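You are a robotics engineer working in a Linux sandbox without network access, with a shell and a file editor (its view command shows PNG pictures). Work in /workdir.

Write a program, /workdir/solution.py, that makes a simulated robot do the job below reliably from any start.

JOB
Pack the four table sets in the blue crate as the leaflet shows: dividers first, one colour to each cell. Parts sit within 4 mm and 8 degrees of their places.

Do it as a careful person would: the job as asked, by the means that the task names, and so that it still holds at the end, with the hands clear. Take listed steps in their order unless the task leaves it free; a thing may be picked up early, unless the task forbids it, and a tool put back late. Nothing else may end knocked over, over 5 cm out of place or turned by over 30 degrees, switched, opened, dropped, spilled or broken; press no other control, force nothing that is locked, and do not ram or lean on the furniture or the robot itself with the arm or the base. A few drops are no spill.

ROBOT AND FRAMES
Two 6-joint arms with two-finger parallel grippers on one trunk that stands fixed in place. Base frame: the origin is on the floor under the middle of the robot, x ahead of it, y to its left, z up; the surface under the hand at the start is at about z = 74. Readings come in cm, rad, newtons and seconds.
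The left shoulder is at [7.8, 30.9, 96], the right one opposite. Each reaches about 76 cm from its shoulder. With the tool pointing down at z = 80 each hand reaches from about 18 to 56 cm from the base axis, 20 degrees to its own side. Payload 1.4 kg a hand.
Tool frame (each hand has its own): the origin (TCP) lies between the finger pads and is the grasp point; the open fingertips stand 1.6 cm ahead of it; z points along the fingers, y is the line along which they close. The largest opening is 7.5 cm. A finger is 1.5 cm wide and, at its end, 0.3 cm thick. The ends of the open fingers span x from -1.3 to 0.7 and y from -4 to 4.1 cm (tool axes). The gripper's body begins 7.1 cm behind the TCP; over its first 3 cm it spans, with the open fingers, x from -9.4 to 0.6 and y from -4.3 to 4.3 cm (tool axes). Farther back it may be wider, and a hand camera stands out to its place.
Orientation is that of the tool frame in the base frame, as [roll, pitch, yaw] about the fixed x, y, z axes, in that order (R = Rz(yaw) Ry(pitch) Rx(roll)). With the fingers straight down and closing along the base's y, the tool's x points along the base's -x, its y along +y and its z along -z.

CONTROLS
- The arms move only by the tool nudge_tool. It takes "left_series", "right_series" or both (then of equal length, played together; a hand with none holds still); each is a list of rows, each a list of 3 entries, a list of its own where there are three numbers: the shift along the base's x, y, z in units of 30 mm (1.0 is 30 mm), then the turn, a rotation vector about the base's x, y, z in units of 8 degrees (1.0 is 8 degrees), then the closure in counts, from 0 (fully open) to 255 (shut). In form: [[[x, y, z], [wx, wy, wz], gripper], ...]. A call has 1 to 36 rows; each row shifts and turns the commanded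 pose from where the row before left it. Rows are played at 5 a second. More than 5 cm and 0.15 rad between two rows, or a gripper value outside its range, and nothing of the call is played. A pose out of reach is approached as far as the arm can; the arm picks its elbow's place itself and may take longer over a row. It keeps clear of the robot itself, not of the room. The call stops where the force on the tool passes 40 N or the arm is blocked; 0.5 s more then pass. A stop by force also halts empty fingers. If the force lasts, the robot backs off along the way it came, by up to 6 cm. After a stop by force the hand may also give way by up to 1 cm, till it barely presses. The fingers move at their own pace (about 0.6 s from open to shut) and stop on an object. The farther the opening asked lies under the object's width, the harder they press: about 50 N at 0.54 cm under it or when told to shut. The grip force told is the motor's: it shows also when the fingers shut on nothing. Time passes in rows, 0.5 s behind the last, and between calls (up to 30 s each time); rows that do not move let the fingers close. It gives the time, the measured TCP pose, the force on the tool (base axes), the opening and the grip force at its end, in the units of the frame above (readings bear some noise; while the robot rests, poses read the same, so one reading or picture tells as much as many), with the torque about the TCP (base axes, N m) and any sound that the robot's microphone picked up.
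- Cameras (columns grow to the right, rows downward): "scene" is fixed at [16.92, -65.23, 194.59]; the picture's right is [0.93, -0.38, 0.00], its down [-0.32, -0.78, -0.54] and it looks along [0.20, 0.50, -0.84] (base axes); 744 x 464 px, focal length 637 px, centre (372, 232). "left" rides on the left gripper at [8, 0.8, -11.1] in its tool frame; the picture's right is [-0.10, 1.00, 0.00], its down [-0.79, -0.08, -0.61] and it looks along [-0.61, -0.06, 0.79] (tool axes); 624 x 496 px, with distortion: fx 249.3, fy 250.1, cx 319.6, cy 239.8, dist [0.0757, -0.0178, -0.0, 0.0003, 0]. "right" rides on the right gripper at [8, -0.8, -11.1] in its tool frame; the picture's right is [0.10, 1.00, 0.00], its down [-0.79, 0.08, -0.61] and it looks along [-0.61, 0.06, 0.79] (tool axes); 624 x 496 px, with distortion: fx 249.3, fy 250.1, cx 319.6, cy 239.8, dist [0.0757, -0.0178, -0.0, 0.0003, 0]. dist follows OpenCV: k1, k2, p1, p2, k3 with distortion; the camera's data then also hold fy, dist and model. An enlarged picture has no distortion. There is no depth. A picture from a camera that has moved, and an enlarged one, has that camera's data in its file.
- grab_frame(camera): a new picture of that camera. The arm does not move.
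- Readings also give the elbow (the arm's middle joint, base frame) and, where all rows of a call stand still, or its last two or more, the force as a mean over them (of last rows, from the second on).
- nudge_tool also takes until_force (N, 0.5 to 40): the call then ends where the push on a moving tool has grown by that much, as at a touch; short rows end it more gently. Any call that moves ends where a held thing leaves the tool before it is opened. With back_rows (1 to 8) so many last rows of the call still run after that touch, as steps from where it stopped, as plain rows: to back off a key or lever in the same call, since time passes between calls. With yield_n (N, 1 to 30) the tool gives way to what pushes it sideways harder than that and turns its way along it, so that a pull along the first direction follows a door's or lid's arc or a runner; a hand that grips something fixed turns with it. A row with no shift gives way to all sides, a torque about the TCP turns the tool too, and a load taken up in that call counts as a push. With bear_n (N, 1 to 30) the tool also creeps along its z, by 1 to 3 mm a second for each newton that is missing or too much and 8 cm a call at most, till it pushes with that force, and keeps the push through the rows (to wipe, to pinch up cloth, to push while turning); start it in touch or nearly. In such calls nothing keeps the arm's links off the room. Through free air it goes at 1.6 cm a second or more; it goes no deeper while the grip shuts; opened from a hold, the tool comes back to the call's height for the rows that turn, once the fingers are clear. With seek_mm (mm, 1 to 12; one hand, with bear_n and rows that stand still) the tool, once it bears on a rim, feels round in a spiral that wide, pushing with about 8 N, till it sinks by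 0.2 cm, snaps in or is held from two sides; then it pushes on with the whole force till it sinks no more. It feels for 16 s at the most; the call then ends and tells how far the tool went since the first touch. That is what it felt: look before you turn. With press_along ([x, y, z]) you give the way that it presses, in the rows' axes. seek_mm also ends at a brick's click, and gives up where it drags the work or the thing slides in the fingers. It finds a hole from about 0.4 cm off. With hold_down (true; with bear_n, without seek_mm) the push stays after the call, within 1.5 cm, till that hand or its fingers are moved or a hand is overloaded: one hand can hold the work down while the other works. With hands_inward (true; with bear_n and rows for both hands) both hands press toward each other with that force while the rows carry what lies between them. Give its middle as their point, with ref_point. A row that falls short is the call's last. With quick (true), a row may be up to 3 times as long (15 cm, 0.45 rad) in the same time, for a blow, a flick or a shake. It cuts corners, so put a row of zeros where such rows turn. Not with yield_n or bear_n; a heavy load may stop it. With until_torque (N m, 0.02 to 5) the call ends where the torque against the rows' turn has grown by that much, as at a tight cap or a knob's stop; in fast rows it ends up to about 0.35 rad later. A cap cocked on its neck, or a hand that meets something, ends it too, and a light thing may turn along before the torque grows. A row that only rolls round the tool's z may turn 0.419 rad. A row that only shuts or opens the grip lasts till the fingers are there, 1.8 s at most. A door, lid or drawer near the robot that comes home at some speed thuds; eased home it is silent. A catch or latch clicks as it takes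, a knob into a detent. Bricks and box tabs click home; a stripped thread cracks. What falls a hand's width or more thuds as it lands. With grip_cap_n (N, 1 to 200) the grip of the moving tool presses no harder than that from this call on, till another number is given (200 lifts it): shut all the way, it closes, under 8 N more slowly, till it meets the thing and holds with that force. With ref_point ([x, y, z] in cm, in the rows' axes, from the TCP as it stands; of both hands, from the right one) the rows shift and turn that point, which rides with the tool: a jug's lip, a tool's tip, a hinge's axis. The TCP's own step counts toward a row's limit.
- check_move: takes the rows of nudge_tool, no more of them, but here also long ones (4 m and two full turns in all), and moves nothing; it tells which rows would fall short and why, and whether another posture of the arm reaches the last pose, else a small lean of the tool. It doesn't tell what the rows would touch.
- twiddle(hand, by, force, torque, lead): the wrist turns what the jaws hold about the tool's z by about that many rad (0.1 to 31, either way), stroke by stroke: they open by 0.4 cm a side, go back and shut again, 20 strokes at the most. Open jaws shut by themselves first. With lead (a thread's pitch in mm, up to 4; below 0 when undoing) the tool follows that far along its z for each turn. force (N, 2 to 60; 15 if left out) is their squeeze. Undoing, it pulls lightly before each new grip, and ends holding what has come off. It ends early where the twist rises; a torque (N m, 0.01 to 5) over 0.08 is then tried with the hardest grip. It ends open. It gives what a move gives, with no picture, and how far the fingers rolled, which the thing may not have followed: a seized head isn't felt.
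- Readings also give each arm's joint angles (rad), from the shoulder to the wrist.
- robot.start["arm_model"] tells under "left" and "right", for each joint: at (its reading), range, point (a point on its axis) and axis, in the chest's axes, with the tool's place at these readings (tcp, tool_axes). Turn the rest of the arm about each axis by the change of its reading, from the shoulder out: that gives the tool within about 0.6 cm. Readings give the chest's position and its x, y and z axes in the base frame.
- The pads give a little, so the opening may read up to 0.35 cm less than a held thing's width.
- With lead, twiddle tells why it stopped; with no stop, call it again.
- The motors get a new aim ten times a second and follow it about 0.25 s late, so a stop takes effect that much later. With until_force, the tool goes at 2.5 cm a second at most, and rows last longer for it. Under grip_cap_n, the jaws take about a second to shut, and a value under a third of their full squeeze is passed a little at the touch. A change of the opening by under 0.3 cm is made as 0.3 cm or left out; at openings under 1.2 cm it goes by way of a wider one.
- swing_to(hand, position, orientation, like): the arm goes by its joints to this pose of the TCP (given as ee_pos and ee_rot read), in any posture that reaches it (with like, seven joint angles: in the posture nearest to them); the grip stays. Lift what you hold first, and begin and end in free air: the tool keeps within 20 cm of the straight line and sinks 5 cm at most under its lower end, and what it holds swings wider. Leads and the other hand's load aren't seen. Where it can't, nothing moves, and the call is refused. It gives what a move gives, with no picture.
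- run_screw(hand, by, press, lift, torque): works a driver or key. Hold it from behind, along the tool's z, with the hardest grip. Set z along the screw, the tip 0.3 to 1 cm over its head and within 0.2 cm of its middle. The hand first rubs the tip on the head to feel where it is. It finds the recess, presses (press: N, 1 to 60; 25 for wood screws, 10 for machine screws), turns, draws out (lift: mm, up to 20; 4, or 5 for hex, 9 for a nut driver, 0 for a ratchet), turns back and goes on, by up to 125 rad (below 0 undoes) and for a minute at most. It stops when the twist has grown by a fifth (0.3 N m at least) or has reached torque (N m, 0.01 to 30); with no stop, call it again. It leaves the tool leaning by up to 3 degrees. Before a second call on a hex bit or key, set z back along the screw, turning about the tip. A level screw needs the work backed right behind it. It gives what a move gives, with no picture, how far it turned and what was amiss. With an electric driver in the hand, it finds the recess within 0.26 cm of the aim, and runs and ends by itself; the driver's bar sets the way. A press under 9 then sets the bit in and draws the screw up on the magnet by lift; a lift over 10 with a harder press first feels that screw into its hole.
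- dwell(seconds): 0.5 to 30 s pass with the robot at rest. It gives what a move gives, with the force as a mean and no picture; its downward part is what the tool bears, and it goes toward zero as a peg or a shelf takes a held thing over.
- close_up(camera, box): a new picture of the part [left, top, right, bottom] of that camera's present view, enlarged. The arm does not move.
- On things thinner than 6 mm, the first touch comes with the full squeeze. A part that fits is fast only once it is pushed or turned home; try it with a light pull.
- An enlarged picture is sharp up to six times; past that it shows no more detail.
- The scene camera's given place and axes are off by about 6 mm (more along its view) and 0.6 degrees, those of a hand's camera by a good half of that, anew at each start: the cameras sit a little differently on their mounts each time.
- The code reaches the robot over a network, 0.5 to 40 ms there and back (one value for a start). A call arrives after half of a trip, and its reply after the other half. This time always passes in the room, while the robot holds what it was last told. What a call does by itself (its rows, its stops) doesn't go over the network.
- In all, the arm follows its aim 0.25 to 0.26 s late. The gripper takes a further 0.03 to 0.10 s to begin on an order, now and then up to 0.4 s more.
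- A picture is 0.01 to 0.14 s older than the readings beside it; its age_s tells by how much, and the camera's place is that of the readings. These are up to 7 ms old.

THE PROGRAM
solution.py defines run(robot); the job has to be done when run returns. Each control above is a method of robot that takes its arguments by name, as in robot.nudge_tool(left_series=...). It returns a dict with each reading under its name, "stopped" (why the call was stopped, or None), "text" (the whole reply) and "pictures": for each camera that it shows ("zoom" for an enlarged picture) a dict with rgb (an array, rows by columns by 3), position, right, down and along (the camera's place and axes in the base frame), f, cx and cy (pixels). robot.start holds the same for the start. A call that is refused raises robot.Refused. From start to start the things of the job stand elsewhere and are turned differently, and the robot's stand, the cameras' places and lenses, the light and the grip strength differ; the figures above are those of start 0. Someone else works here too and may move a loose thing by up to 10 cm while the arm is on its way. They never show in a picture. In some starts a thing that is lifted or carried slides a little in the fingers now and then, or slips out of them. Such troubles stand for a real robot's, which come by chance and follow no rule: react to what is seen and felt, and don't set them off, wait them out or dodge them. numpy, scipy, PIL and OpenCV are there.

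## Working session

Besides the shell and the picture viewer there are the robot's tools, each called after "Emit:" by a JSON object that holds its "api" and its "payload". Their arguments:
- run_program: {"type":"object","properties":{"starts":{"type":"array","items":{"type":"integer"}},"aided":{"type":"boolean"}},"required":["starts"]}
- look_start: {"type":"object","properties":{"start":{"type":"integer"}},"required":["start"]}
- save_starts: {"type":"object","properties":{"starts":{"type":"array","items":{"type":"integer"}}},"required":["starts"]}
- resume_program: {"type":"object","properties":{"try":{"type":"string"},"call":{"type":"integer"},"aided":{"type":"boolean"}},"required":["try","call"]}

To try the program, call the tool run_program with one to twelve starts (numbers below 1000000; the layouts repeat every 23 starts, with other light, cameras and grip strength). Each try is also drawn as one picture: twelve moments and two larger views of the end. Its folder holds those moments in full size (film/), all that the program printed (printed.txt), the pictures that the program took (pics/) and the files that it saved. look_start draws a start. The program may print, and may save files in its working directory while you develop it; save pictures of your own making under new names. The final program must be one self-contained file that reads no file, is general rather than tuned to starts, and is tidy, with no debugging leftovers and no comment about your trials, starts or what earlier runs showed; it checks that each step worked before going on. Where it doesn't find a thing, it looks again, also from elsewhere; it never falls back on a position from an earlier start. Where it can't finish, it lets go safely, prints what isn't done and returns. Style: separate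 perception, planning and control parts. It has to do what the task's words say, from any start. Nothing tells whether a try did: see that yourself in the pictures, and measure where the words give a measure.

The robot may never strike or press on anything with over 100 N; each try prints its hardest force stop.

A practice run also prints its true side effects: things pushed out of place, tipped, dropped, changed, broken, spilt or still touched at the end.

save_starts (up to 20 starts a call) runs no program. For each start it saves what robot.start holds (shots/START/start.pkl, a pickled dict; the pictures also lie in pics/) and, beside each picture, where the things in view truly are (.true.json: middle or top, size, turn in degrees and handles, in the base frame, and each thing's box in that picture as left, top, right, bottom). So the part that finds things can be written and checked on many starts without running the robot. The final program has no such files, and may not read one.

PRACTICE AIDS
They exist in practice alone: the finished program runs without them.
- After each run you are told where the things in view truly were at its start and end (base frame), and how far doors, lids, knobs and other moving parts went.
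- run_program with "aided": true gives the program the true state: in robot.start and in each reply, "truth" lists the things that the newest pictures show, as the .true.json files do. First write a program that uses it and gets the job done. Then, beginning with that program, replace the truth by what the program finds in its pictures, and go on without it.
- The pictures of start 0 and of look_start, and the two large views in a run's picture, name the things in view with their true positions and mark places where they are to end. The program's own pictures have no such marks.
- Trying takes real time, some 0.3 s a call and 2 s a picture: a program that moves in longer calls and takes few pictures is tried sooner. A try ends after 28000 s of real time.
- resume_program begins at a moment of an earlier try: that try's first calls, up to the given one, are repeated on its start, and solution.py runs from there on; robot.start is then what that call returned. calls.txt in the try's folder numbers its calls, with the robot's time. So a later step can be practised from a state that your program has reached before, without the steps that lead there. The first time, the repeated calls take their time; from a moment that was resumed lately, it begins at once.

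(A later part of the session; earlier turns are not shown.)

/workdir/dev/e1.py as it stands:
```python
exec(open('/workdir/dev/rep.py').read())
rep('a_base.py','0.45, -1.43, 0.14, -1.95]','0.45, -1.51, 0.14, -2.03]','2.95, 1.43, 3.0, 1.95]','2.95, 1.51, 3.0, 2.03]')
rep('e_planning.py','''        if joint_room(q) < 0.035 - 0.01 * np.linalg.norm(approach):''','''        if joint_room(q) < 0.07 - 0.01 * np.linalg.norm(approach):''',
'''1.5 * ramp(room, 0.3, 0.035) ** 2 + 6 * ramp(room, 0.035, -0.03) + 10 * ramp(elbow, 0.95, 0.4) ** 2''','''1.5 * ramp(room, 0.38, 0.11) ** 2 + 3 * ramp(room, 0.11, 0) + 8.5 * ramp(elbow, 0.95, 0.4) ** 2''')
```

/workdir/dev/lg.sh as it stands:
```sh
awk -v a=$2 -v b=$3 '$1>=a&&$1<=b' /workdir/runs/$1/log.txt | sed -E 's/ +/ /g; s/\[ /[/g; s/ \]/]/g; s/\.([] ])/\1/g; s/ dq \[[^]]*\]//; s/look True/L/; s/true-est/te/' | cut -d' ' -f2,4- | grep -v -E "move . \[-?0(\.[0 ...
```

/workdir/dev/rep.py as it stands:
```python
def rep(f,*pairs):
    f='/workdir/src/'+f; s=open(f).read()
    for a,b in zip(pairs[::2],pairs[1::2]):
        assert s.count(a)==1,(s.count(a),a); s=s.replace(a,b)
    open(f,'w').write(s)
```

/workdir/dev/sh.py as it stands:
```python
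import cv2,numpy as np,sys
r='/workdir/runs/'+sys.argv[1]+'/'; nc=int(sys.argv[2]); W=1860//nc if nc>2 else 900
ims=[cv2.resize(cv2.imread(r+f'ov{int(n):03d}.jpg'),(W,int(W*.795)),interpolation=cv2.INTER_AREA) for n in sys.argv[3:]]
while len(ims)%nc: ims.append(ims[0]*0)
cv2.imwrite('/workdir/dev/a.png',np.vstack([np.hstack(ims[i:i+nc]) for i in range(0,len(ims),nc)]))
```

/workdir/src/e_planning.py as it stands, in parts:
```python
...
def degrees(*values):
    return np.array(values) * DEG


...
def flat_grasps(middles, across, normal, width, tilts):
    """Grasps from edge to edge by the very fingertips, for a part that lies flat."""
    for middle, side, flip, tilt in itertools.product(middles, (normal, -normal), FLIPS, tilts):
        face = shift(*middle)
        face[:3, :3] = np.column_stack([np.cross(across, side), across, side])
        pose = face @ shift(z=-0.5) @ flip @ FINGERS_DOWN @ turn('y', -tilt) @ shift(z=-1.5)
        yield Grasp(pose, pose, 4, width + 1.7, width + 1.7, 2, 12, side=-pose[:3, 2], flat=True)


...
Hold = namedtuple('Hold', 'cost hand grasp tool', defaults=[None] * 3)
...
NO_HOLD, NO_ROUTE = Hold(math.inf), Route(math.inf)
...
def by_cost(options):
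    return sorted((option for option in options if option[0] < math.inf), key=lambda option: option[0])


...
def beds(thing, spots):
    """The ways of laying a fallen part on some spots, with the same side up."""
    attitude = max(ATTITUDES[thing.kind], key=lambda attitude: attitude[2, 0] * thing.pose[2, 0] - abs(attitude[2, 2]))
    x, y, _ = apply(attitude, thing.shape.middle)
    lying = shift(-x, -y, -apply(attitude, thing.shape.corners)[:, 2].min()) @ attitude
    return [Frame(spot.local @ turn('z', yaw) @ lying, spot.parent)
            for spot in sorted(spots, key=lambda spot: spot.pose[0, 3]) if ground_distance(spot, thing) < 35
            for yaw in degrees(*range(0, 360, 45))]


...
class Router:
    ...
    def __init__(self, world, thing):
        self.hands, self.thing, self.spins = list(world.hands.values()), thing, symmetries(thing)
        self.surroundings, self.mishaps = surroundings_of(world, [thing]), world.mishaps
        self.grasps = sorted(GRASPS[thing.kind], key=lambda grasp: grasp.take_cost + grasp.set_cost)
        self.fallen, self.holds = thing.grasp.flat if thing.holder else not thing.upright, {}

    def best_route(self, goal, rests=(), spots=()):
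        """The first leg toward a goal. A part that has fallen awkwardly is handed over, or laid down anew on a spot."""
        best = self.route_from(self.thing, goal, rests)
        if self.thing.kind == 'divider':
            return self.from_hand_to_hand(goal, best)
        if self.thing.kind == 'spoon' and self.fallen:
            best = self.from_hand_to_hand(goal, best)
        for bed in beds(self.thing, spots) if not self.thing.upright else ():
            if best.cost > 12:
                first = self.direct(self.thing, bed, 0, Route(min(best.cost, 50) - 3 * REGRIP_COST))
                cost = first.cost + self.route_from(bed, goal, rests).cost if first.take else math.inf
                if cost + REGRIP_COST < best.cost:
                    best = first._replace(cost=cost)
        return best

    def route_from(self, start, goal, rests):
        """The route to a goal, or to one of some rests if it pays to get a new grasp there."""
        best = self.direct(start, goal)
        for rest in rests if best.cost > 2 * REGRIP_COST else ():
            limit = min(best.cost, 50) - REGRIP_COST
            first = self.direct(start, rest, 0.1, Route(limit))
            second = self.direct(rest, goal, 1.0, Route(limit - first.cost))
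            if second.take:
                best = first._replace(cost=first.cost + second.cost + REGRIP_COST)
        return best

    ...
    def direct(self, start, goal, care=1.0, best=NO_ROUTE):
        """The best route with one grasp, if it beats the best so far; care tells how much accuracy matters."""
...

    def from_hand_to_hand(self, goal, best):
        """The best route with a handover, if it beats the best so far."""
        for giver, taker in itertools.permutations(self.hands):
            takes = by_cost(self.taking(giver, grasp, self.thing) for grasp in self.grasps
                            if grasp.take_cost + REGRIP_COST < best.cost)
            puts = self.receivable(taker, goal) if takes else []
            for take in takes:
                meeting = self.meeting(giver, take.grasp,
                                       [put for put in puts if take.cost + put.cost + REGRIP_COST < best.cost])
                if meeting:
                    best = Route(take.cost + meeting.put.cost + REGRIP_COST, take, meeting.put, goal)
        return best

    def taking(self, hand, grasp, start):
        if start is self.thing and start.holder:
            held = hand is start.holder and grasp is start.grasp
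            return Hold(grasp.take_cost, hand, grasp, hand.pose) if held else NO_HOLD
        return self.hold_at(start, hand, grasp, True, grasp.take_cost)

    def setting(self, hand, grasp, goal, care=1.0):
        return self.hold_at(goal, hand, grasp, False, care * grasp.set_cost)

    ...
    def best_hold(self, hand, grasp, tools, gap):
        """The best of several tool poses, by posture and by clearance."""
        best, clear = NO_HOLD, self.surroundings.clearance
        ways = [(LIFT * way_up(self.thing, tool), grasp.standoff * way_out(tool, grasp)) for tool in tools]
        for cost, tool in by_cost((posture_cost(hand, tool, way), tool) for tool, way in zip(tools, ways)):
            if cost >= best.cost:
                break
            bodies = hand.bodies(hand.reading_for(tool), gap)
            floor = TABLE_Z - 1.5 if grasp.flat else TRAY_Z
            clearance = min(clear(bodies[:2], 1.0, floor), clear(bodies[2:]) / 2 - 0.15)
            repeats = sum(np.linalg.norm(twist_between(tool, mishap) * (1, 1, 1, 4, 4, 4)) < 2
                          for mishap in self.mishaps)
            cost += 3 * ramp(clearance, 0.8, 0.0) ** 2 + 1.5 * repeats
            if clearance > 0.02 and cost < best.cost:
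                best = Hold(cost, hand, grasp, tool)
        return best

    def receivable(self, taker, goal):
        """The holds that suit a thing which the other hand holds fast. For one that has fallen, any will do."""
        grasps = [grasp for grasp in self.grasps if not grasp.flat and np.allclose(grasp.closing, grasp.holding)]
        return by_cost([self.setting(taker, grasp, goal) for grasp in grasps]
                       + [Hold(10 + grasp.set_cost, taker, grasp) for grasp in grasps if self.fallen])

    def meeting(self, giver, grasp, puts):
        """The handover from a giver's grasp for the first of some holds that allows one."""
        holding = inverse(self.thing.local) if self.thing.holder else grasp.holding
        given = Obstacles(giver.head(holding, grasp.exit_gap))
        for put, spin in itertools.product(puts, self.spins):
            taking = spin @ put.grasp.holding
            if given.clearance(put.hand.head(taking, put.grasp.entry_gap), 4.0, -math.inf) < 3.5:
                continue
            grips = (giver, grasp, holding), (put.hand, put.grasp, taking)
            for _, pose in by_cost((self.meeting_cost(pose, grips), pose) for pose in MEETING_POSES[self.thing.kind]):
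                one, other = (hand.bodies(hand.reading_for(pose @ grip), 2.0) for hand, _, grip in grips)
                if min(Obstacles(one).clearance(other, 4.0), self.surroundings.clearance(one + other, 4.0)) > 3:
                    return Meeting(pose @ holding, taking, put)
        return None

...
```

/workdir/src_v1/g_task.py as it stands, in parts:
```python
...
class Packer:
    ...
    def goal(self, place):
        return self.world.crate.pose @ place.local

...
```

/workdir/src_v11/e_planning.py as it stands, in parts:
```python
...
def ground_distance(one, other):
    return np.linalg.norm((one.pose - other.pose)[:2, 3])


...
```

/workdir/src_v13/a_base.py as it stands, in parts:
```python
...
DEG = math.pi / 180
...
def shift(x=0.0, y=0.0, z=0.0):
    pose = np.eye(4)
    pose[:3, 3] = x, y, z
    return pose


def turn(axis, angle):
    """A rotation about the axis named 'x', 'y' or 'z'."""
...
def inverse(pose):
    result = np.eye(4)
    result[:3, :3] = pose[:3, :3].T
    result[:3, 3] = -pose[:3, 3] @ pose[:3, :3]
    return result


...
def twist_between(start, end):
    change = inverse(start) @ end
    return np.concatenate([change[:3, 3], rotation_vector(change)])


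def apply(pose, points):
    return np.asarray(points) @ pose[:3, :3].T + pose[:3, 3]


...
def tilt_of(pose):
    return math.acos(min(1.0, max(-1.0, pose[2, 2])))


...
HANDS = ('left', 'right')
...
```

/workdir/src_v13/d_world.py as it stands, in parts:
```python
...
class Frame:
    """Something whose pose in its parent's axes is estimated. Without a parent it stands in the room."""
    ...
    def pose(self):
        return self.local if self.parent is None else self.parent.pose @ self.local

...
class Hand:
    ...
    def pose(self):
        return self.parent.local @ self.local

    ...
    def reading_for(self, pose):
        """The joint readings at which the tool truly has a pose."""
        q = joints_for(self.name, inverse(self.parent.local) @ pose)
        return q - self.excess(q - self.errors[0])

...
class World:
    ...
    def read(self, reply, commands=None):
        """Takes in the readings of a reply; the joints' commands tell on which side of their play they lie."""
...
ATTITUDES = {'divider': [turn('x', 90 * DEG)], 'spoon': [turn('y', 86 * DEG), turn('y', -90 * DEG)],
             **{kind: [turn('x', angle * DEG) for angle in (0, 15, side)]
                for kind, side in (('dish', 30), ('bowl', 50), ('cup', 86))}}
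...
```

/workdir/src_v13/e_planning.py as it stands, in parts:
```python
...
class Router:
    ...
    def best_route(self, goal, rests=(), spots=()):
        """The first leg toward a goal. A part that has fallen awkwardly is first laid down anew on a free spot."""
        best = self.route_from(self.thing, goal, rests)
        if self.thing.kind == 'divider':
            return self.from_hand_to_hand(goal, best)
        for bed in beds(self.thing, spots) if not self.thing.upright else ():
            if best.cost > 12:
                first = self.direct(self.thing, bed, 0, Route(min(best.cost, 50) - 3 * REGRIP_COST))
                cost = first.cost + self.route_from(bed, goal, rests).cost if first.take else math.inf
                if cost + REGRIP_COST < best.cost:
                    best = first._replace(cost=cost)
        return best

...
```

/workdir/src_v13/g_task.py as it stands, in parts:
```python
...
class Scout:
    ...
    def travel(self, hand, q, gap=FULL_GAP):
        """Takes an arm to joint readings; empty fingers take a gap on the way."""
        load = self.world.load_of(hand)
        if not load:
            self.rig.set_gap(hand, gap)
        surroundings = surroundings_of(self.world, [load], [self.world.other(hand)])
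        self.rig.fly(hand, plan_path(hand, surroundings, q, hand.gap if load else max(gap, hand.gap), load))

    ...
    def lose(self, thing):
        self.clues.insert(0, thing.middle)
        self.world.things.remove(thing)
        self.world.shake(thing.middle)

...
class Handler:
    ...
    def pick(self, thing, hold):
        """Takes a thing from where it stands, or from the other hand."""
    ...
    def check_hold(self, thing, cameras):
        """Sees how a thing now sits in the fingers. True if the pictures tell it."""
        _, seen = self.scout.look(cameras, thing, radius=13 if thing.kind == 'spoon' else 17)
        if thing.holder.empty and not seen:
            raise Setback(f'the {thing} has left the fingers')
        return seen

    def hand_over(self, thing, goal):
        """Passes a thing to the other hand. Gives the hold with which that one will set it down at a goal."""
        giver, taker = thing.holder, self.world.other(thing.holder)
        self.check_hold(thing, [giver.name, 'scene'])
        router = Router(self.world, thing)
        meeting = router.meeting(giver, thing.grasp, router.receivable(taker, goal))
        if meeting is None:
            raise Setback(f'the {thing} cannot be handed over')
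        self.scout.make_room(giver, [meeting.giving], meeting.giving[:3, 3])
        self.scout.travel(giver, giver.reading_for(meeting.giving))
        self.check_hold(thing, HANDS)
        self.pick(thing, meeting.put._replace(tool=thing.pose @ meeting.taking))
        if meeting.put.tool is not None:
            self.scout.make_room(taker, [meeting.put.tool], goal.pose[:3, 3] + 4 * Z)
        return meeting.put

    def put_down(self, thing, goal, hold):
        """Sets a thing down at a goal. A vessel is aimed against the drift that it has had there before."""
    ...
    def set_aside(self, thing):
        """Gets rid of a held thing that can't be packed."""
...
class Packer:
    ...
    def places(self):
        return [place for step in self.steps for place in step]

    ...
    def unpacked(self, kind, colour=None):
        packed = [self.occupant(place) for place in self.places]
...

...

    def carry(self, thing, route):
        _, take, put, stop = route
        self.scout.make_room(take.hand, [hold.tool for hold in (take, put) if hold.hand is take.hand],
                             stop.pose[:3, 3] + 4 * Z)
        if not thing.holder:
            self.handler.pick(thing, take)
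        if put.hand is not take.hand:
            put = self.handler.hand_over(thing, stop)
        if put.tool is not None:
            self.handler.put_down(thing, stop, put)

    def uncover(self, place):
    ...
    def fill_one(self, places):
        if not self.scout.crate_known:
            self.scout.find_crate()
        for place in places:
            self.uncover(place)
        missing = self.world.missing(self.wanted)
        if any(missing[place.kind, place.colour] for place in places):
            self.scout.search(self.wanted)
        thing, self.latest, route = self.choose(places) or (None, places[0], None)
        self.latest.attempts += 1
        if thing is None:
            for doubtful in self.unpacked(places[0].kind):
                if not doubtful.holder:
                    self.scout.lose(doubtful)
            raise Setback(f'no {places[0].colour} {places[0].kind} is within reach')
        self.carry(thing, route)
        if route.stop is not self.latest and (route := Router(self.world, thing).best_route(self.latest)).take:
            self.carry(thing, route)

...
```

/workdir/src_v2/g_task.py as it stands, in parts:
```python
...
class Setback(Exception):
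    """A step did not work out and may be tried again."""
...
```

```bash
cd /workdir && sh dev/lg.sh 035_start279 274 283 150; echo ...; sh dev/lg.sh 035_start279 398 458 170 | grep -v "look None"
```

```text
274 grip 0 -> 0.0 43.7
274 SETBACK the held thing left the tool
278 L r:0/0,11/16 | d [5.7 -24.5 4.8 -11.9 -3 1.4] 
278 PUT gspo16 [-11.05 -11.05 0.4] cost 0.0 elbow 1.82
279 move r [-4.32 25.58 0.32] miss [0.8 0.6 -0.5] F [-6 -6 -1] 0.0
281 look False l:61/62,11/59 r:77/79,3/18 | d [-0 -0 -0 -0 0 -0] 
281 SETBACK the green spoon has left the fingers
...
398 FOUND 19 wspo20 [25.4 -32.3 74.4] MISSING {}
399 move l [-4.42 2.19 0.21] miss [0.8 1.9 2.3] F [1 -3 -4] 7.48
399 PICK wspo20 right cost 4.5 [25.39 -32.33 74.36] off 0.8 tilt 64 lean 0 elbow 1.81
400 L s:0/0,73/73 | d [0.9 1.2 0.3 0.3 -1.3 -2.7] 
402 move r [5.18 9 -15.39] miss [0.5 -0.9 -0.4] F [-7 -1 1] 2.81
403 L r:0/0,65/65 | d [0.1 -0.1 -0.5 -0.4 0.1 -0.2] 
404 move r [-1.51 -0.13 -3.39] miss [1.1 -0.8 -1] F [0 1 4] 2.81
406 L r:0/0,52/52 s:17/17,44/44 | d [0.9 0.2 0.2 0.2 -0.5 2.6] 
409 move r [-0.31 0 -0.36] miss [2.6 0.3 2] F [-2 1 6] 2.81
410 move r [-0.18 0 -0.21] miss [1.7 -0 2.1] F [-1 1 7] 2.81
411 grip 0 -> 1.13 59.8
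412 move r [0.01 -0.01 6.47] miss [0.8 -0.2 0.5] F [1 1 -3] 1.13
412 PUT wspo20 [-11.05 11.05 0.4] cost 3.3 elbow 1.00
413 move r [-1.4 49.48 3.67] miss [1.4 1.1 -2.3] F [-5 -4 1] 1.13
414 move l [-0.1 -0.35 -0.48] miss [1.4 3.1 4.6] F [0 3 3] 7.48
416 L l:0/0,0/0 r:33/34,25/25 | d [7.6 0.7 1.7 0.4 -3.5 -0.8] 
417 move r [-0.42 0.43 -2.75] miss [-0.3 -3.4 -5] F [-2 0 3] 1.13
420 FLIP? scene 2.0 -> 4.4 
420 L s:33/33,44/66 l:0/0,0/0 r:0/0,14/14 | d [-8.3 -0.7 1.3 -0.4 0.7 3.3] 
421 move r [0.58 -0.24 -0.72] miss [-4.4 2.8 5.9] F [2 1 2] 1.13
422 move r [0.44 -0.29 -0.63] miss [-4.3 3 5.8] F [-2 -1 2] 1.13
423 move r [0.42 -0.3 -0.62] miss [-4.7 3.9 4.9] F [1 2 1] 1.13
424 move r [0.38 -0.4 -0.64] miss [-4.9 4 3.9] F [-6 -3 1] 1.13
425 move r [0.35 -0.41 -0.61] miss [-4.4 4.2 4.4] F [-3 -1 1] 1.13
426 move r [0.34 -0.44 -0.61] miss [-4.5 4.7 4.1] F [-5 -2 1] 1.13
427 move r [0.34 -0.47 -0.61] miss [-4.8 4.6 4] F [1 4 -1] 1.13
428 move r [0.35 -0.47 -0.59] miss [-4.4 4.7 4.2] F [-2 0 1] 1.13
429 move r [1.22 -0.55 -2.18] miss [-8.4 3.1 4.3] F [-8 -2 4] 1.13
432 move r [1.02 -0.52 3.22] miss [2.1 0.8 7] F [5 3 -4] 1.1
435 FLIP? scene 4.4 -> 12.7 
435 L s:32/33,40/60 l:0/0,0/0 r:12/14,18/20 | d [0.5 0 -3 0.2 0.5 -0.5] 
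436 move r [-0.04 0.28 0.31] miss [0.4 0.1 -0.1] F [2 3 -1] 1.1
437 move r [-0.36 -0.4 -2.1] miss [2.9 3.5 8.2] F [-5 -4 2] 1.1
438 move r [-0.17 -0.19 -0.94] miss [0.7 2.3 8.9] F [-8 -6 5] 1.1
439 move r [-0.3 -0.09 0.76] miss [2.3 0.9 3.8] F [-1 0 -3] 1.1
442 FLIP? scene 12.7 -> 9.3 FLIPPED
442 L s:32/33,51/54 l:0/0,0/0 r:12/15,18/20 | d [-1.6 -0.1 -0.8 -6.2 -0.1 -179.9] 
447 move r [-0.37 -0.41 -2.2] miss [0.5 2.7 1.9] F [-3 -1 4] 1.1
451 TEXT None ["right hand out of reach, approached as far as the arm can: row 20 (row 20: the arm would meet the robot's body; short by 0.4 cm and 0.017 rad)"]
451 SETBACK the right arm has fallen short
455 move r [0.06 -0.09 6.52] miss [1 -2.2 -1] F [0 0 -4] 1.13
456 PUT wspo20 [-11.05 11.05 0.4] cost 3.1 elbow 1.03
457 TEXT None ["right hand out of reach, approached as far as the arm can: row 25 (row 25: the arm would meet the robot's body; short by 2.9 cm and 0.052 rad)"]
457 SETBACK the right arm has fallen short
```

```bash
cd /workdir && sh dev/lg.sh 035_start281 184 262 150 | grep -v "look None" | grep -E "PICK|SETB|PUT|grip|move" | head -50; echo ...;  sh dev/lg.sh 035_start281 445 480 150 | grep -v "look None"
```

```text
185 move l [31.13 -10.89 1.1] miss [0.6 -0.9 1] F [-9 -4 -5] 7.49
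185 PICK gspo18 right cost 2.0 [56.43 -12.49 74.76] off 0.9 tilt 67 lean -0 elbow 1.44
188 move r [0.77 11.03 -21.37] miss [-1.5 -1.7 -2.4] F [1 0 2] 2.76
190 move r [1.77 0.4 -3.4] miss [-1.2 -0.5 4.8] F [-10 -3 5] 2.76
193 move r [0.76 -0.01 0.2] miss [2.2 1.3 1.6] F [-4 0 2] 2.76
196 move r [-0.45 -0.18 -1.16] miss [2.6 1.5 8.5] F [-5 -1 6] 2.76
197 move r [-0.33 -0.13 -0.86] miss [3.2 1.2 8] F [-10 -3 8] 2.76
197 SETBACK the right hand has met something
201 move r [-0.02 -0.07 6.55] miss [-0.9 -0.2 -0.3] F [-1 0 -3] 2.76
201 PICK gspo18 right cost 3.5 [56.74 -12.57 74.49] off 0.9 tilt 67 lean -0 elbow 1.44
204 move r [-1.86 -0.1 -3.68] miss [-0.8 0.3 -1.5] F [1 0 3] 2.76
206 move r [1.57 0.16 -3.21] miss [-2.3 0.5 5] F [-12 -4 6] 2.76
209 move r [0.92 -0.16 0.24] miss [2.3 1.5 1.2] F [-4 -2 2] 2.76
211 move r [-0.45 -0.18 -1.17] miss [3.5 1.5 8.7] F [-7 -2 6] 2.76
212 move r [-0.34 -0.14 -0.87] miss [3.2 1.5 8.3] F [-10 -3 8] 2.76
212 SETBACK the right hand has met something
216 move r [-0.02 0.02 6.56] miss [0.1 -0.4 -0.4] F [-1 0 -4] 2.76
216 PICK gspo18 right cost 5.0 [56.78 -12.54 74.45] off 0.9 tilt 67 lean -0 elbow 1.44
219 move r [-2.05 -0.07 -3.71] miss [0.7 -0.2 -0.9] F [1 0 2] 2.76
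221 move r [1.43 0.2 -3.25] miss [-1.6 0.7 5.2] F [-12 -4 6] 2.76
224 move r [0.83 -0.19 0.22] miss [1.9 0.9 1.3] F [-2 -2 2] 2.76
228 move r [-0.45 -0.18 -1.16] miss [4.8 1.7 8.7] F [-10 -4 6] 2.76
229 move r [-0.34 -0.14 -0.89] miss [3.4 1.2 8.3] F [-10 -4 8] 2.76
229 SETBACK the right hand has met something
233 move r [-0.02 -0.01 6.56] miss [-0.2 -0.6 -1.1] F [-1 0 -4] 2.76
234 move l [-20.18 -24.68 -4.85] miss [-0.1 -0.3 1.3] F [6 4 2] 7.49
234 PICK gspo18 right cost 2.0 [56.79 -12.53 74.44] off 1.0 tilt 85 lean -0 elbow 1.12
237 move r [-4.28 -0.12 -3.35] miss [-0.1 0.3 -0.4] F [-10 -3 1] 2.76
239 move r [0.34 -0.09 -3.34] miss [-1.9 -0.3 1.6] F [-10 -4 2] 2.76
242 move r [0.5 0.13 -0.03] miss [-4.1 -1.3 0.5] F [-4 -1 2] 2.76
243 move r [0.44 0.1 -0.03] miss [-4.1 -1.2 0.2] F [-2 -1 2] 2.76
244 move r [0.4 0.14 -0.02] miss [-3.9 -1.2 0.3] F [-4 0 2] 2.76
245 move r [0.39 0.11 -0.02] miss [-3.9 -1 0.2] F [0 0 1] 2.76
246 move r [0.39 0.09 -0.03] miss [-3.9 -0.9 0.3] F [0 1 2] 2.76
247 move r [0.39 0.09 -0.03] miss [-4 -0.6 0.2] F [-1 1 2] 2.76
248 move r [0.4 0.07 -0.03] miss [-3.9 -1 0.3] F [-4 -1 2] 2.76
249 move r [0.38 0.12 -0.02] miss [-3.7 -1.2 0.2] F [-4 -1 2] 2.76
250 move r [-0.24 -0.09 -0.57] miss [2.1 1.1 5.2] F [-1 0 5] 2.76
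251 move r [-0.22 -0.08 -0.52] miss [1.9 1.1 4.9] F [-11 -4 5] 2.76
252 grip 0 -> 1.08 51.8
253 move r [-0.03 -0.08 6.54] miss [1.2 -0.9 0.6] F [1 1 -4] 1.08
253 PUT gspo18 [45.22 -11.9 74.56] cost 0.0 elbow 1.74
254 move r [-11.31 0.68 0.15] miss [0.1 0.5 -0.2] F [8 2 -2] 1.08
257 move r [-0.03 0.25 -5.87] miss [0.3 -0.2 0.3] F [1 0 4] 1.08
261 move r [0.31 0.2 -0.03] miss [-1.1 -0.4 -0.2] F [0 -1 2] 1.08
262 move r [-0.39 -0.21 -0.82] miss [1.9 1.2 0.4] F [-2 -2 4] 1.08
...
445 FOUND 19 wspo20 [36.5 -14.9 74.8] MISSING {}
446 move l [34.29 -37.06 5.51] miss [0.1 -1.6 -0.5] F [-11 3 -7] 7.49
446 PICK wspo20 right cost 2.2 [36.54 -14.93 74.82] off 1.0 tilt 95 lean 0 elbow 1.88
447 L s:51/51,88/93 | d [0.4 0.6 0.3 0.9 0.3 -7] 
449 move r [0.44 3.1 -15.09] miss [-0 -0 -0.3] F [0 1 3] 2.76
450 L r:39/50,68/72 | d [-1.5 1 -0.2 -0.9 -0.5 0.5] 
451 move r [0.53 -0.08 -3.59] miss [0.4 -0.2 0.4] F [0 0 4] 2.76
453 L r:38/47,68/71 s:51/51,69/74 | d [0.3 -0.1 -0 0.2 -0.3 0.3] 
456 move r [-0.23 -0.1 -0.43] miss [1 0.5 1.7] F [-3 -1 5] 2.76
458 grip 0 -> 1.08 52.1
459 move r [0.02 -0.08 6.56] miss [-0.8 -1.1 0.9] F [-1 0 -5] 1.08
461 L r:34/42,19/19 s:0/0,51/64 | d [-0.8 0.2 -1.2 0.5 0.7 -2.5] 
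462 move l [-21.15 -0.76 10.22] miss [0 0.1 -1.3] F [5 0 5] 7.49
463 move r [-2.29 16.03 12.27] miss [-0.6 -0.7 2.1] F [0 0 -5] 1.08
465 FLIP? left 2.0 -> 10.8 FLIPPED
465 L l:44/44,31/32 r:39/54,21/21 | d [0.6 0 0 0.4 -0.1 -178.5] 
465 PICK wspo20 left cost 0.9 [37.25 -0.26 91.91] off -0.7 tilt 33 lean 0 elbow 1.73
466 FLIP? scene 10.8 -> 13.2 
466 L s:51/51,46/48 | d [-0.2 -0.1 -0.5 0.1 -0.5 0.9] 
468 move l [-0.77 -7.01 -12.92] miss [-1.4 1.4 0.3] F [1 1 4] 6.79
470 L l:128/130,56/57 r:66/89,22/22 | d [-0.3 -0 0.2 0 0.5 0.5] 
471 move l [2.57 -3.75 -3.39] miss [-19.8 -0.8 -1.2] F [0 2 4] 6.79
471 SETBACK the left hand has met something
475 move l [8.28 13.41 5.87] miss [-1.7 -0.2 -2.2] F [-7 -1 -5] 7.49
477 L r:38/53,22/22 s:0/0,0/0 | d [-0.2 0.1 0 0.1 0.3 -0] 
478 move l [-7.69 -2.54 10.94] miss [0.7 0.3 -1] F [0 -2 -5] 7.49
479 move r [0.26 0.49 -0.54] miss [-0.2 -0.5 1.1] F [8 2 1] 1.08
```

```bash
cd /workdir && sh dev/lg.sh 035_start281 480 540 130 | grep -E "PICK|SETB|FLIP|miss \[-?[0-9]{2}"; sh dev/lg.sh 035_start281 352 400 130 | grep -E "PICK|SETB|FLIP|miss \[-?[0-9]{2}"; echo; sh dev/lg.sh 035_start297 207 260 130 | grep -B4 -E "SETB|FLIPPED"; echo; sh dev/lg.sh 035_start276 207 360 130 | grep -B4 -E "met some|FLIPPED"; grep FOUND runs/035_start297/log.txt | tail -3; python3 dev/sh.py 035_start281 2 470 484 192 477
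```

```text
481 FLIP? left 13.2 -> 26.3 
481 PICK wspo20 left cost 10.0 [37.01 -0 91.55] off 0.6 tilt 5 lean -0 elbow 1.82
482 FLIP? scene 26.3 -> 37.5 
486 FLIP? left 37.5 -> 41.1 
496 PICK gspo13 left cost 0.7 [42.45 -22.79 74.44] off 0.4 tilt 62 lean -2 elbow 1.13
501 SETBACK the left hand has met something
506 PICK gspo13 left cost 0.9 [42.39 -22.84 74.44] off 0.4 tilt 62 lean -2 elbow 1.14
511 SETBACK the left hand has met something
515 PICK gspo13 left cost 1.1 [42.31 -22.78 74.44] off 0.4 tilt 62 lean -2 elbow 1.15
520 SETBACK the left hand has met something
524 PICK gspo13 left cost 2.1 [42.31 -22.69 74.44] off 0.4 tilt 62 lean -2 elbow 1.16
529 SETBACK the left hand has met something
353 PICK wspo19 right cost 2.0 [46.21 -10.39 74.54] off 1.0 tilt 95 lean 0 elbow 1.26
371 FLIP? left 2.0 -> 11.2 FLIPPED
371 PICK wspo19 left cost 1.0 [37.16 -0.33 91.65] off -0.7 tilt 33 lean -0 elbow 1.74
372 FLIP? scene 11.2 -> 20.2 
377 move l [2.47 -3.37 -3.43] miss [-19.3 -0.1 -1.6] F [1 2 3] 6.79
377 SETBACK the left hand has met something
383 FLIP? scene 20.2 -> 31.5 
387 FLIP? left 31.5 -> 43.6 
387 PICK wspo19 left cost 0.0 [36.98 -0.11 91.39] off 0.6 tilt 5 lean -1 elbow 1.84

221 move r [0.02 -0.1 6.49] miss [0.3 -1 1.4] F [0 0 -4] 1.08
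223 L r:23/23,18/19 s:0/0,42/43 | d [-1.5 0.2 0.3 1.6 -0.8 0.5] 
224 move l [-18.14 -22.14 18.09] miss [1.7 -0.7 -0.5] F [4 2 6] 7.49
225 move r [-6.94 7.32 11.68] miss [0.4 -1.4 -0.5] F [7 2 0] 1.08
227 FLIP? left 2.0 -> 12.2 FLIPPED
--
228 look None s:71/71,0/0 | d [0.1 0 0.1 -0 -0 0] 
230 move l [3.49 -1.78 -14.8] miss [-0.3 0.2 0.3] F [2 0 3] 6.79
232 L l:72/75,56/58 r:141/175,24/24 | d [-0.8 -0 -0 0.1 0.6 0.4] 
233 move l [1.92 -3.35 -3.68] miss [-14.1 -1 0.1] F [0 1 3] 6.79
233 SETBACK the left hand has met something

281 move r [-0.01 -0.07 6.49] miss [-0.1 -2.4 -0.1] F [0 1 -4] 1.1
283 L r:24/28,23/24 s:0/0,55/58 | d [-0.9 -0.1 -1.3 -0.3 -0.4 -0.1] 
284 move l [-25.13 -6.49 13.27] miss [0.4 0 1.2] F [2 1 -4] 7.48
285 move r [-12.46 19.1 11.15] miss [0.1 -0.3 1.7] F [-1 0 -4] 1.1
287 FLIP? left 6.4 -> 12.5 FLIPPED
--
288 L s:90/90,54/55 | d [-0.2 0 0 -0 -0.1 -0.6] 
290 move l [9.07 -0.44 -9.36] miss [-0.5 0.2 0.3] F [-1 -1 3] 6.78
292 L l:93/116,58/58 r:44/91,24/24 | d [-0.4 -0.3 0.2 -0.2 0.7 0.1] 
293 move l [2.72 -3.08 -3.46] miss [-18.4 -1.9 -0.5] F [1 1 3] 6.78
293 SETBACK the left hand has met something
 427  727.7 FOUND 19 gspo24 [55.2 -4.2 82.3]  MISSING {}
 437  743.8 FOUND 19 gspo25 [54.9 -3.6 81.7]  MISSING {}
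 447  762.5 FOUND 19 gspo26 [54.6 -3.7 82. ]  MISSING {}[ WARN:0@0.016] global loadsave.cpp:275 findDecoder imread_('/workdir/runs/035_start281/ov484.jpg'): can't open/read file: check file path/integrity
Traceback (most recent call last):
  File "/workdir/dev/sh.py", line 3, in <module>
    ims=[cv2.resize(cv2.imread(r+f'ov{int(n):03d}.jpg'),(W,int(W*.795)),interpolation=cv2.INTER_AREA) for n in sys.argv[3:]]
         ~~~~~~~~~~^^^^^^^^^^^^^^^^^^^^^^^^^^^^^^^^^^^^^^^^^^^^^^^^^^^^^^^^^^^^^^^^^^^^^^^^^^^^^^^^^^
cv2.error: OpenCV(4.12.0) /io/opencv/modules/imgproc/src/resize.cpp:4208: error: (-215:Assertion failed) !ssize.empty() in function 'resize'
```

View /workdir/dev/a.png

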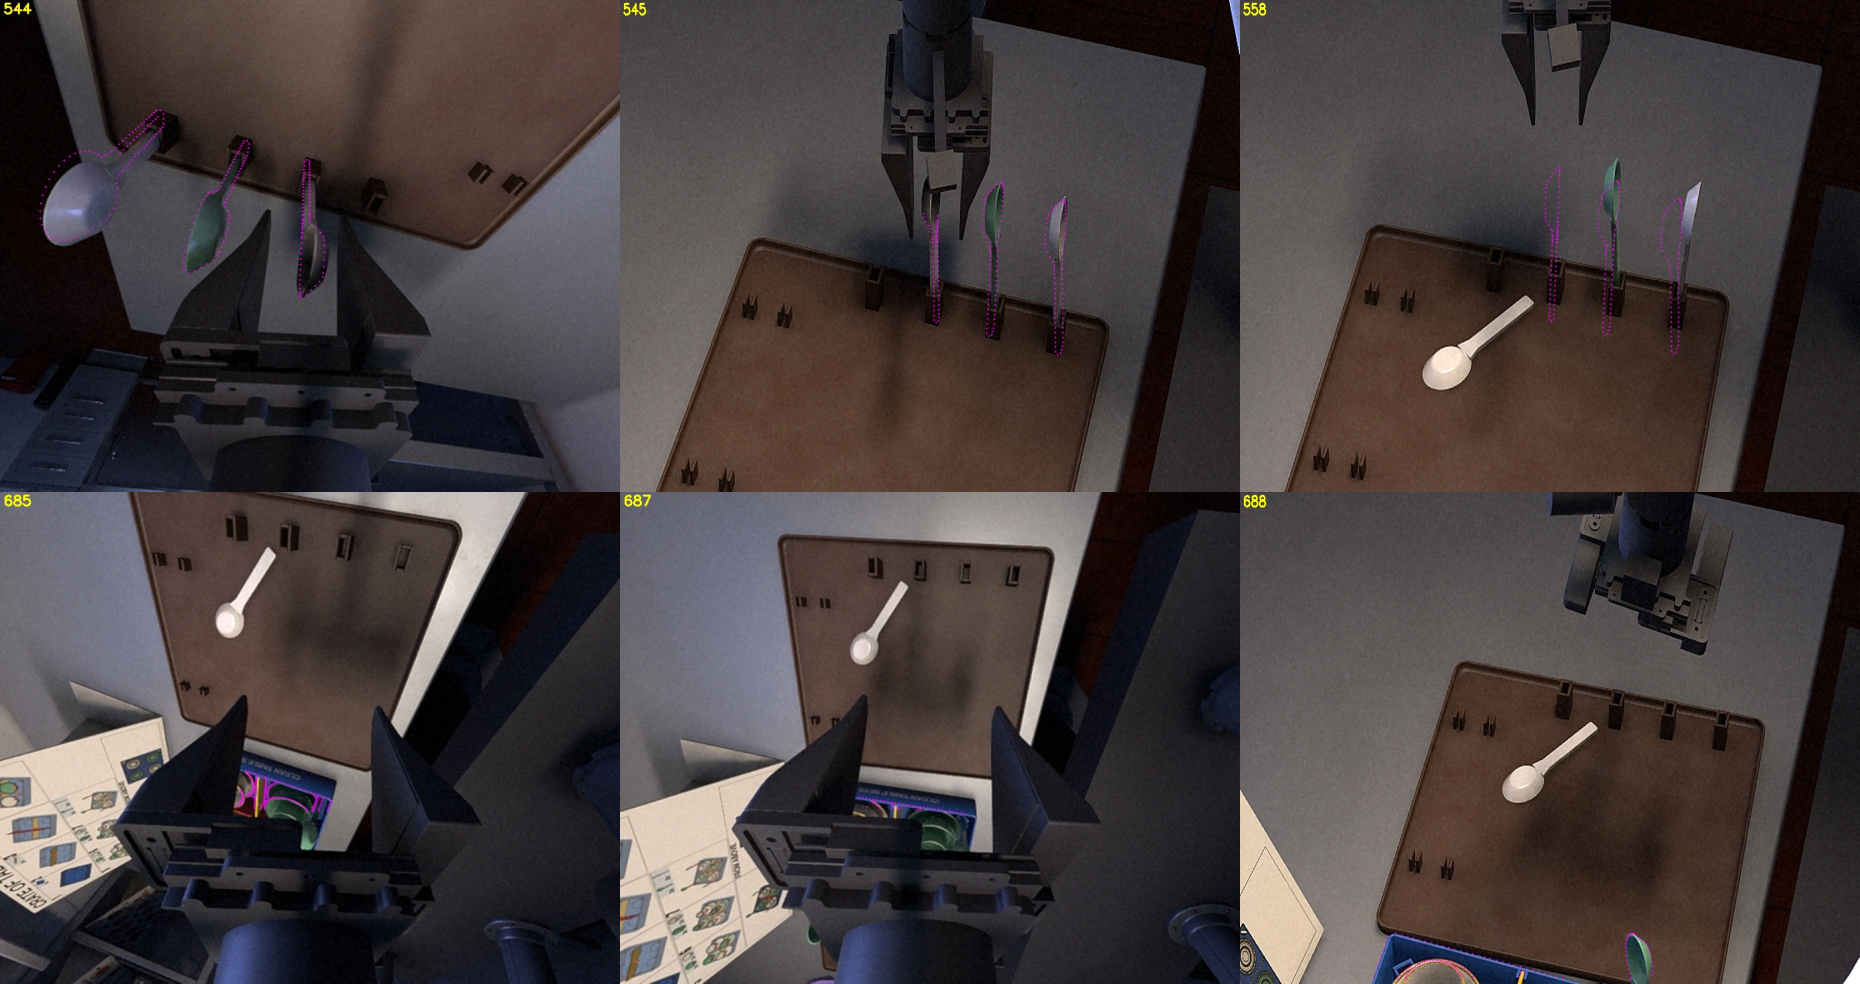

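```bash
cd /workdir && cat > dev/e.py <<'EOF'
exec(open('/workdir/dev/rep.py').read())
rep('e_planning.py',
"""        \"\"\"The first leg toward a goal. A part that has fallen awkwardly is handed over, or laid down anew on a spot.\"\"\"
        best = self.route_from(self.thing, goal, rests)
        if self.thing.kind == 'divider':
            return self.from_hand_to_hand(goal, best)
        if self.thing.kind == 'spoon' and self.fallen:
            best = self.from_hand_to_hand(goal, best)
        for bed in beds(self.thing, spots) if not self.thing.upright else ():
""",
"""        \"\"\"The first leg toward a goal. A part that has fallen awkwardly is first laid down anew on a free spot.\"\"\"
        best = self.route_from(self.thing, goal, rests)
        for bed in beds(self.thing, spots) if self.fallen else ():
""",
"""        self.fallen, self.holds = thing.grasp.flat if thing.holder else not thing.upright, {}
""",
"""        self.fallen, self.holds = not thing.upright or bool(thing.holder and thing.grasp.flat), {}
""",
"""        best = self.direct(start, goal)
        for rest in rests if""",
"""        best = self.direct(start, goal)
        if self.thing.kind == 'divider' or (self.thing.kind == 'spoon' and self.fallen):
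            best = self.from_hand_to_hand(start, goal, best)
        for rest in rests if""",
"""    def from_hand_to_hand(self, goal, best):""", """    def from_hand_to_hand(self, start, goal, best):""",
"""self.taking(giver, grasp, self.thing) for grasp""", """self.taking(giver, grasp, start) for grasp""",
"""        \"\"\"The holds that suit a thing which the other hand holds fast. For one that has fallen, any will do.\"\"\"
        grasps = [grasp for grasp in self.grasps if not grasp.flat and np.allclose(grasp.closing, grasp.holding)]
        return by_cost([self.setting(taker, grasp, goal) for grasp in grasps]
                       + [Hold(10 + grasp.set_cost, taker, grasp) for grasp in grasps if self.fallen])
""",
"""        \"\"\"The holds that suit a thing which the other hand holds fast. A fallen divider may be handed on again.\"\"\"
        grasps = [grasp for grasp in self.grasps if not grasp.flat and np.allclose(grasp.closing, grasp.holding)]
        interim = grasps if self.thing.kind == 'divider' and self.fallen else []
        return by_cost([self.setting(taker, grasp, goal) for grasp in grasps]
                       + [Hold(10 + grasp.set_cost, taker, grasp) for grasp in interim])
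""",
"""        holding = inverse(self.thing.local) if self.thing.holder else grasp.holding
""",
"""        holding = inverse(self.thing.local) if self.is_held(giver, grasp) else grasp.holding
""",
"""    def taking(self, hand, grasp, start):
        if start is self.thing and start.holder:
            held = hand is start.holder and grasp is start.grasp
            return Hold(grasp.take_cost, hand, grasp, hand.pose) if held else NO_HOLD
""",
"""    def is_held(self, hand, grasp):
        return hand is self.thing.holder and grasp is self.thing.grasp

    def taking(self, hand, grasp, start):
        if start is self.thing and start.holder:
            return Hold(grasp.take_cost, hand, grasp, hand.pose) if self.is_held(hand, grasp) else NO_HOLD
""",
"""    \"\"\"The ways of laying a fallen part on some spots, with the same side up.\"\"\"
    attitude = max(ATTITUDES[thing.kind], key=lambda attitude: attitude[2, 0] * thing.pose[2, 0] - abs(attitude[2, 2]))
    x, y, _ = apply(attitude, thing.shape.middle)
    lying = shift(-x, -y, -apply(attitude, thing.shape.corners)[:, 2].min()) @ attitude
    return [Frame(spot.local @ turn('z', yaw) @ lying, spot.parent)
            for spot in sorted(spots, key=lambda spot: spot.pose[0, 3]) if ground_distance(spot, thing) < 35
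            for yaw in degrees(*range(0, 360, 45))]
""",
"""    \"\"\"The ways of laying a fallen part on some spots.\"\"\"
    for spot, attitude in itertools.product(sorted(spots, key=lambda spot: spot.pose[0, 3]), ATTITUDES[thing.kind]):
        if ground_distance(spot, thing) < 35 and tilt_of(attitude) > 60 * DEG:
            x, y, _ = apply(attitude, thing.shape.middle)
            lying = shift(-x, -y, -apply(attitude, thing.shape.corners)[:, 2].min()) @ attitude
            yield from (Frame(spot.local @ turn('z', yaw) @ lying, spot.parent) for yaw in degrees(*range(0, 360, 45)))
""",
"""width + 1.7, width + 1.7, 2, 12, side""", """width + 1.7, width + 1.7, 2, 40, side""")
rep('g_task.py',
"""        self.scout.travel(giver, giver.reading_for(meeting.giving))
        self.check_hold(thing, HANDS)
        self.pick(""",
"""        self.scout.travel(giver, giver.reading_for(meeting.giving))
        expected = thing.pose
        self.check_hold(thing, HANDS)
        if np.linalg.norm(twist_between(expected, thing.pose)[3:]) > 30 * DEG:
            raise Setback(f'the {thing} sits in the fingers otherwise than it seemed')
        self.pick(""",
"""        self.latest.attempts += 1
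        if thing is None:
            for doubtful in self.unpacked(places[0].kind):
                if not doubtful.holder:
                    self.scout.lose(doubtful)
            raise""",
"""        self.latest.attempts += 1
        for load in self.world.loads:
            if load is not thing:
                self.handler.set_aside(load)
                raise Setback(f'the {load} could not be packed as it was held')
        if thing is None:
            for doubtful in self.unpacked(places[0].kind):
                self.scout.lose(doubtful)
            raise""")
EOF
python3 dev/e.py; sh dev/build.sh; time python3 dev/t65.py 3 XBR; grep -n "mishaps" src/*.py
```

```text
2823 solution.py
Counter({'H': 53, 'B': 8, 'X': 7, 'R': 1}) time [0. 1. 2.]
(2, 0) X inf inf [ 48. -35.] -170 -1 2 1
(3, 1) X inf inf [ 29. -39.] -168 -1 2 1
(5, 1) B 6.5 2.5 [52. -5.] -62 -1 1 0
(7, 0) B 13.5 9.5 [55. -4.] -114 1 2 0
(8, 0) B 6.4 2.0 [ 28. -29.] 37 1 2 0
(8, 2) X inf inf [ 39. -39.] -177 1 2 1
(10, 0) B 7.7 2.4 [ 56. -41.] 101 -1 2 1
(11, 2) B 6.0 2.0 [ 55. -11.] 172 1 2 0
(12, 2) B 9.8 4.0 [ 27. -21.] -58 -1 1 0
(14, 2) X inf inf [ 62. -31.] 89 -1 2 1
(15, 0) B 6.7 2.7 [48. -9.] -117 -1 2 1
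(16, 0) R 9.0 2.4 [ 35. -13.] 130 1 2 0
(16, 1) X inf inf [58. -9.] 144 -1 2 1
(18, 0) B 6.8 2.0 [ 26. -27.] 115 -1 1 0
(21, 1) X inf inf [ 37. -13.] -175 -1 2 1
(22, 2) X inf inf [ 43. -21.] -129 1 2 1
src/d_world.py:254:        self.mishaps = []
src/e_planning.py:310:        self.surroundings, self.mishaps = surroundings_of(world, [thing]), world.mishaps
src/e_planning.py:396:                          for mishap in self.mishaps)
src/g_task.py:366:                self.world.mishaps.append(hand.pose)
real	0m17.521s
user	0m32.869s
sys	0m0.171s
```

```bash
cd /workdir && cat > dev/e.py <<'EOF'
exec(open('/workdir/dev/rep.py').read())
rep('g_task.py',
"""                self.world.mishaps.append(hand.pose)
""", "",
"""    def carry(self, thing, route):
""",
"""    @contextlib.contextmanager
    def venturing(self, hold):
        \"\"\"Remembers a hold that ends in a setback, so that others are preferred from then on.\"\"\"
        try:
            yield
        except Setback:
            self.world.mishaps.append(hold.tool)
            raise

    def carry(self, thing, route):
""",
"""            self.handler.pick(thing, take)
""",
"""            with self.venturing(take):
                self.handler.pick(thing, take)
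""",
"""            self.handler.put_down(thing, stop, put)
""",
"""            with self.venturing(put):
                self.handler.put_down(thing, stop, put)
""")
rep('e_planning.py', "+ 1.5 * repeats", "+ 2 * repeats")
EOF
python3 dev/e.py; sh dev/build.sh; python3 dev/sh.py 035_start281 2 192 470 477 486;  cp dev/a.png dev/b.png; ls runs/035_start297/ov44*
```

```text
2833 solution.py
runs/035_start297/ov442.jpg
runs/035_start297/ov444.jpg
runs/035_start297/ov446.jpg
runs/035_start297/ov447.jpg
```

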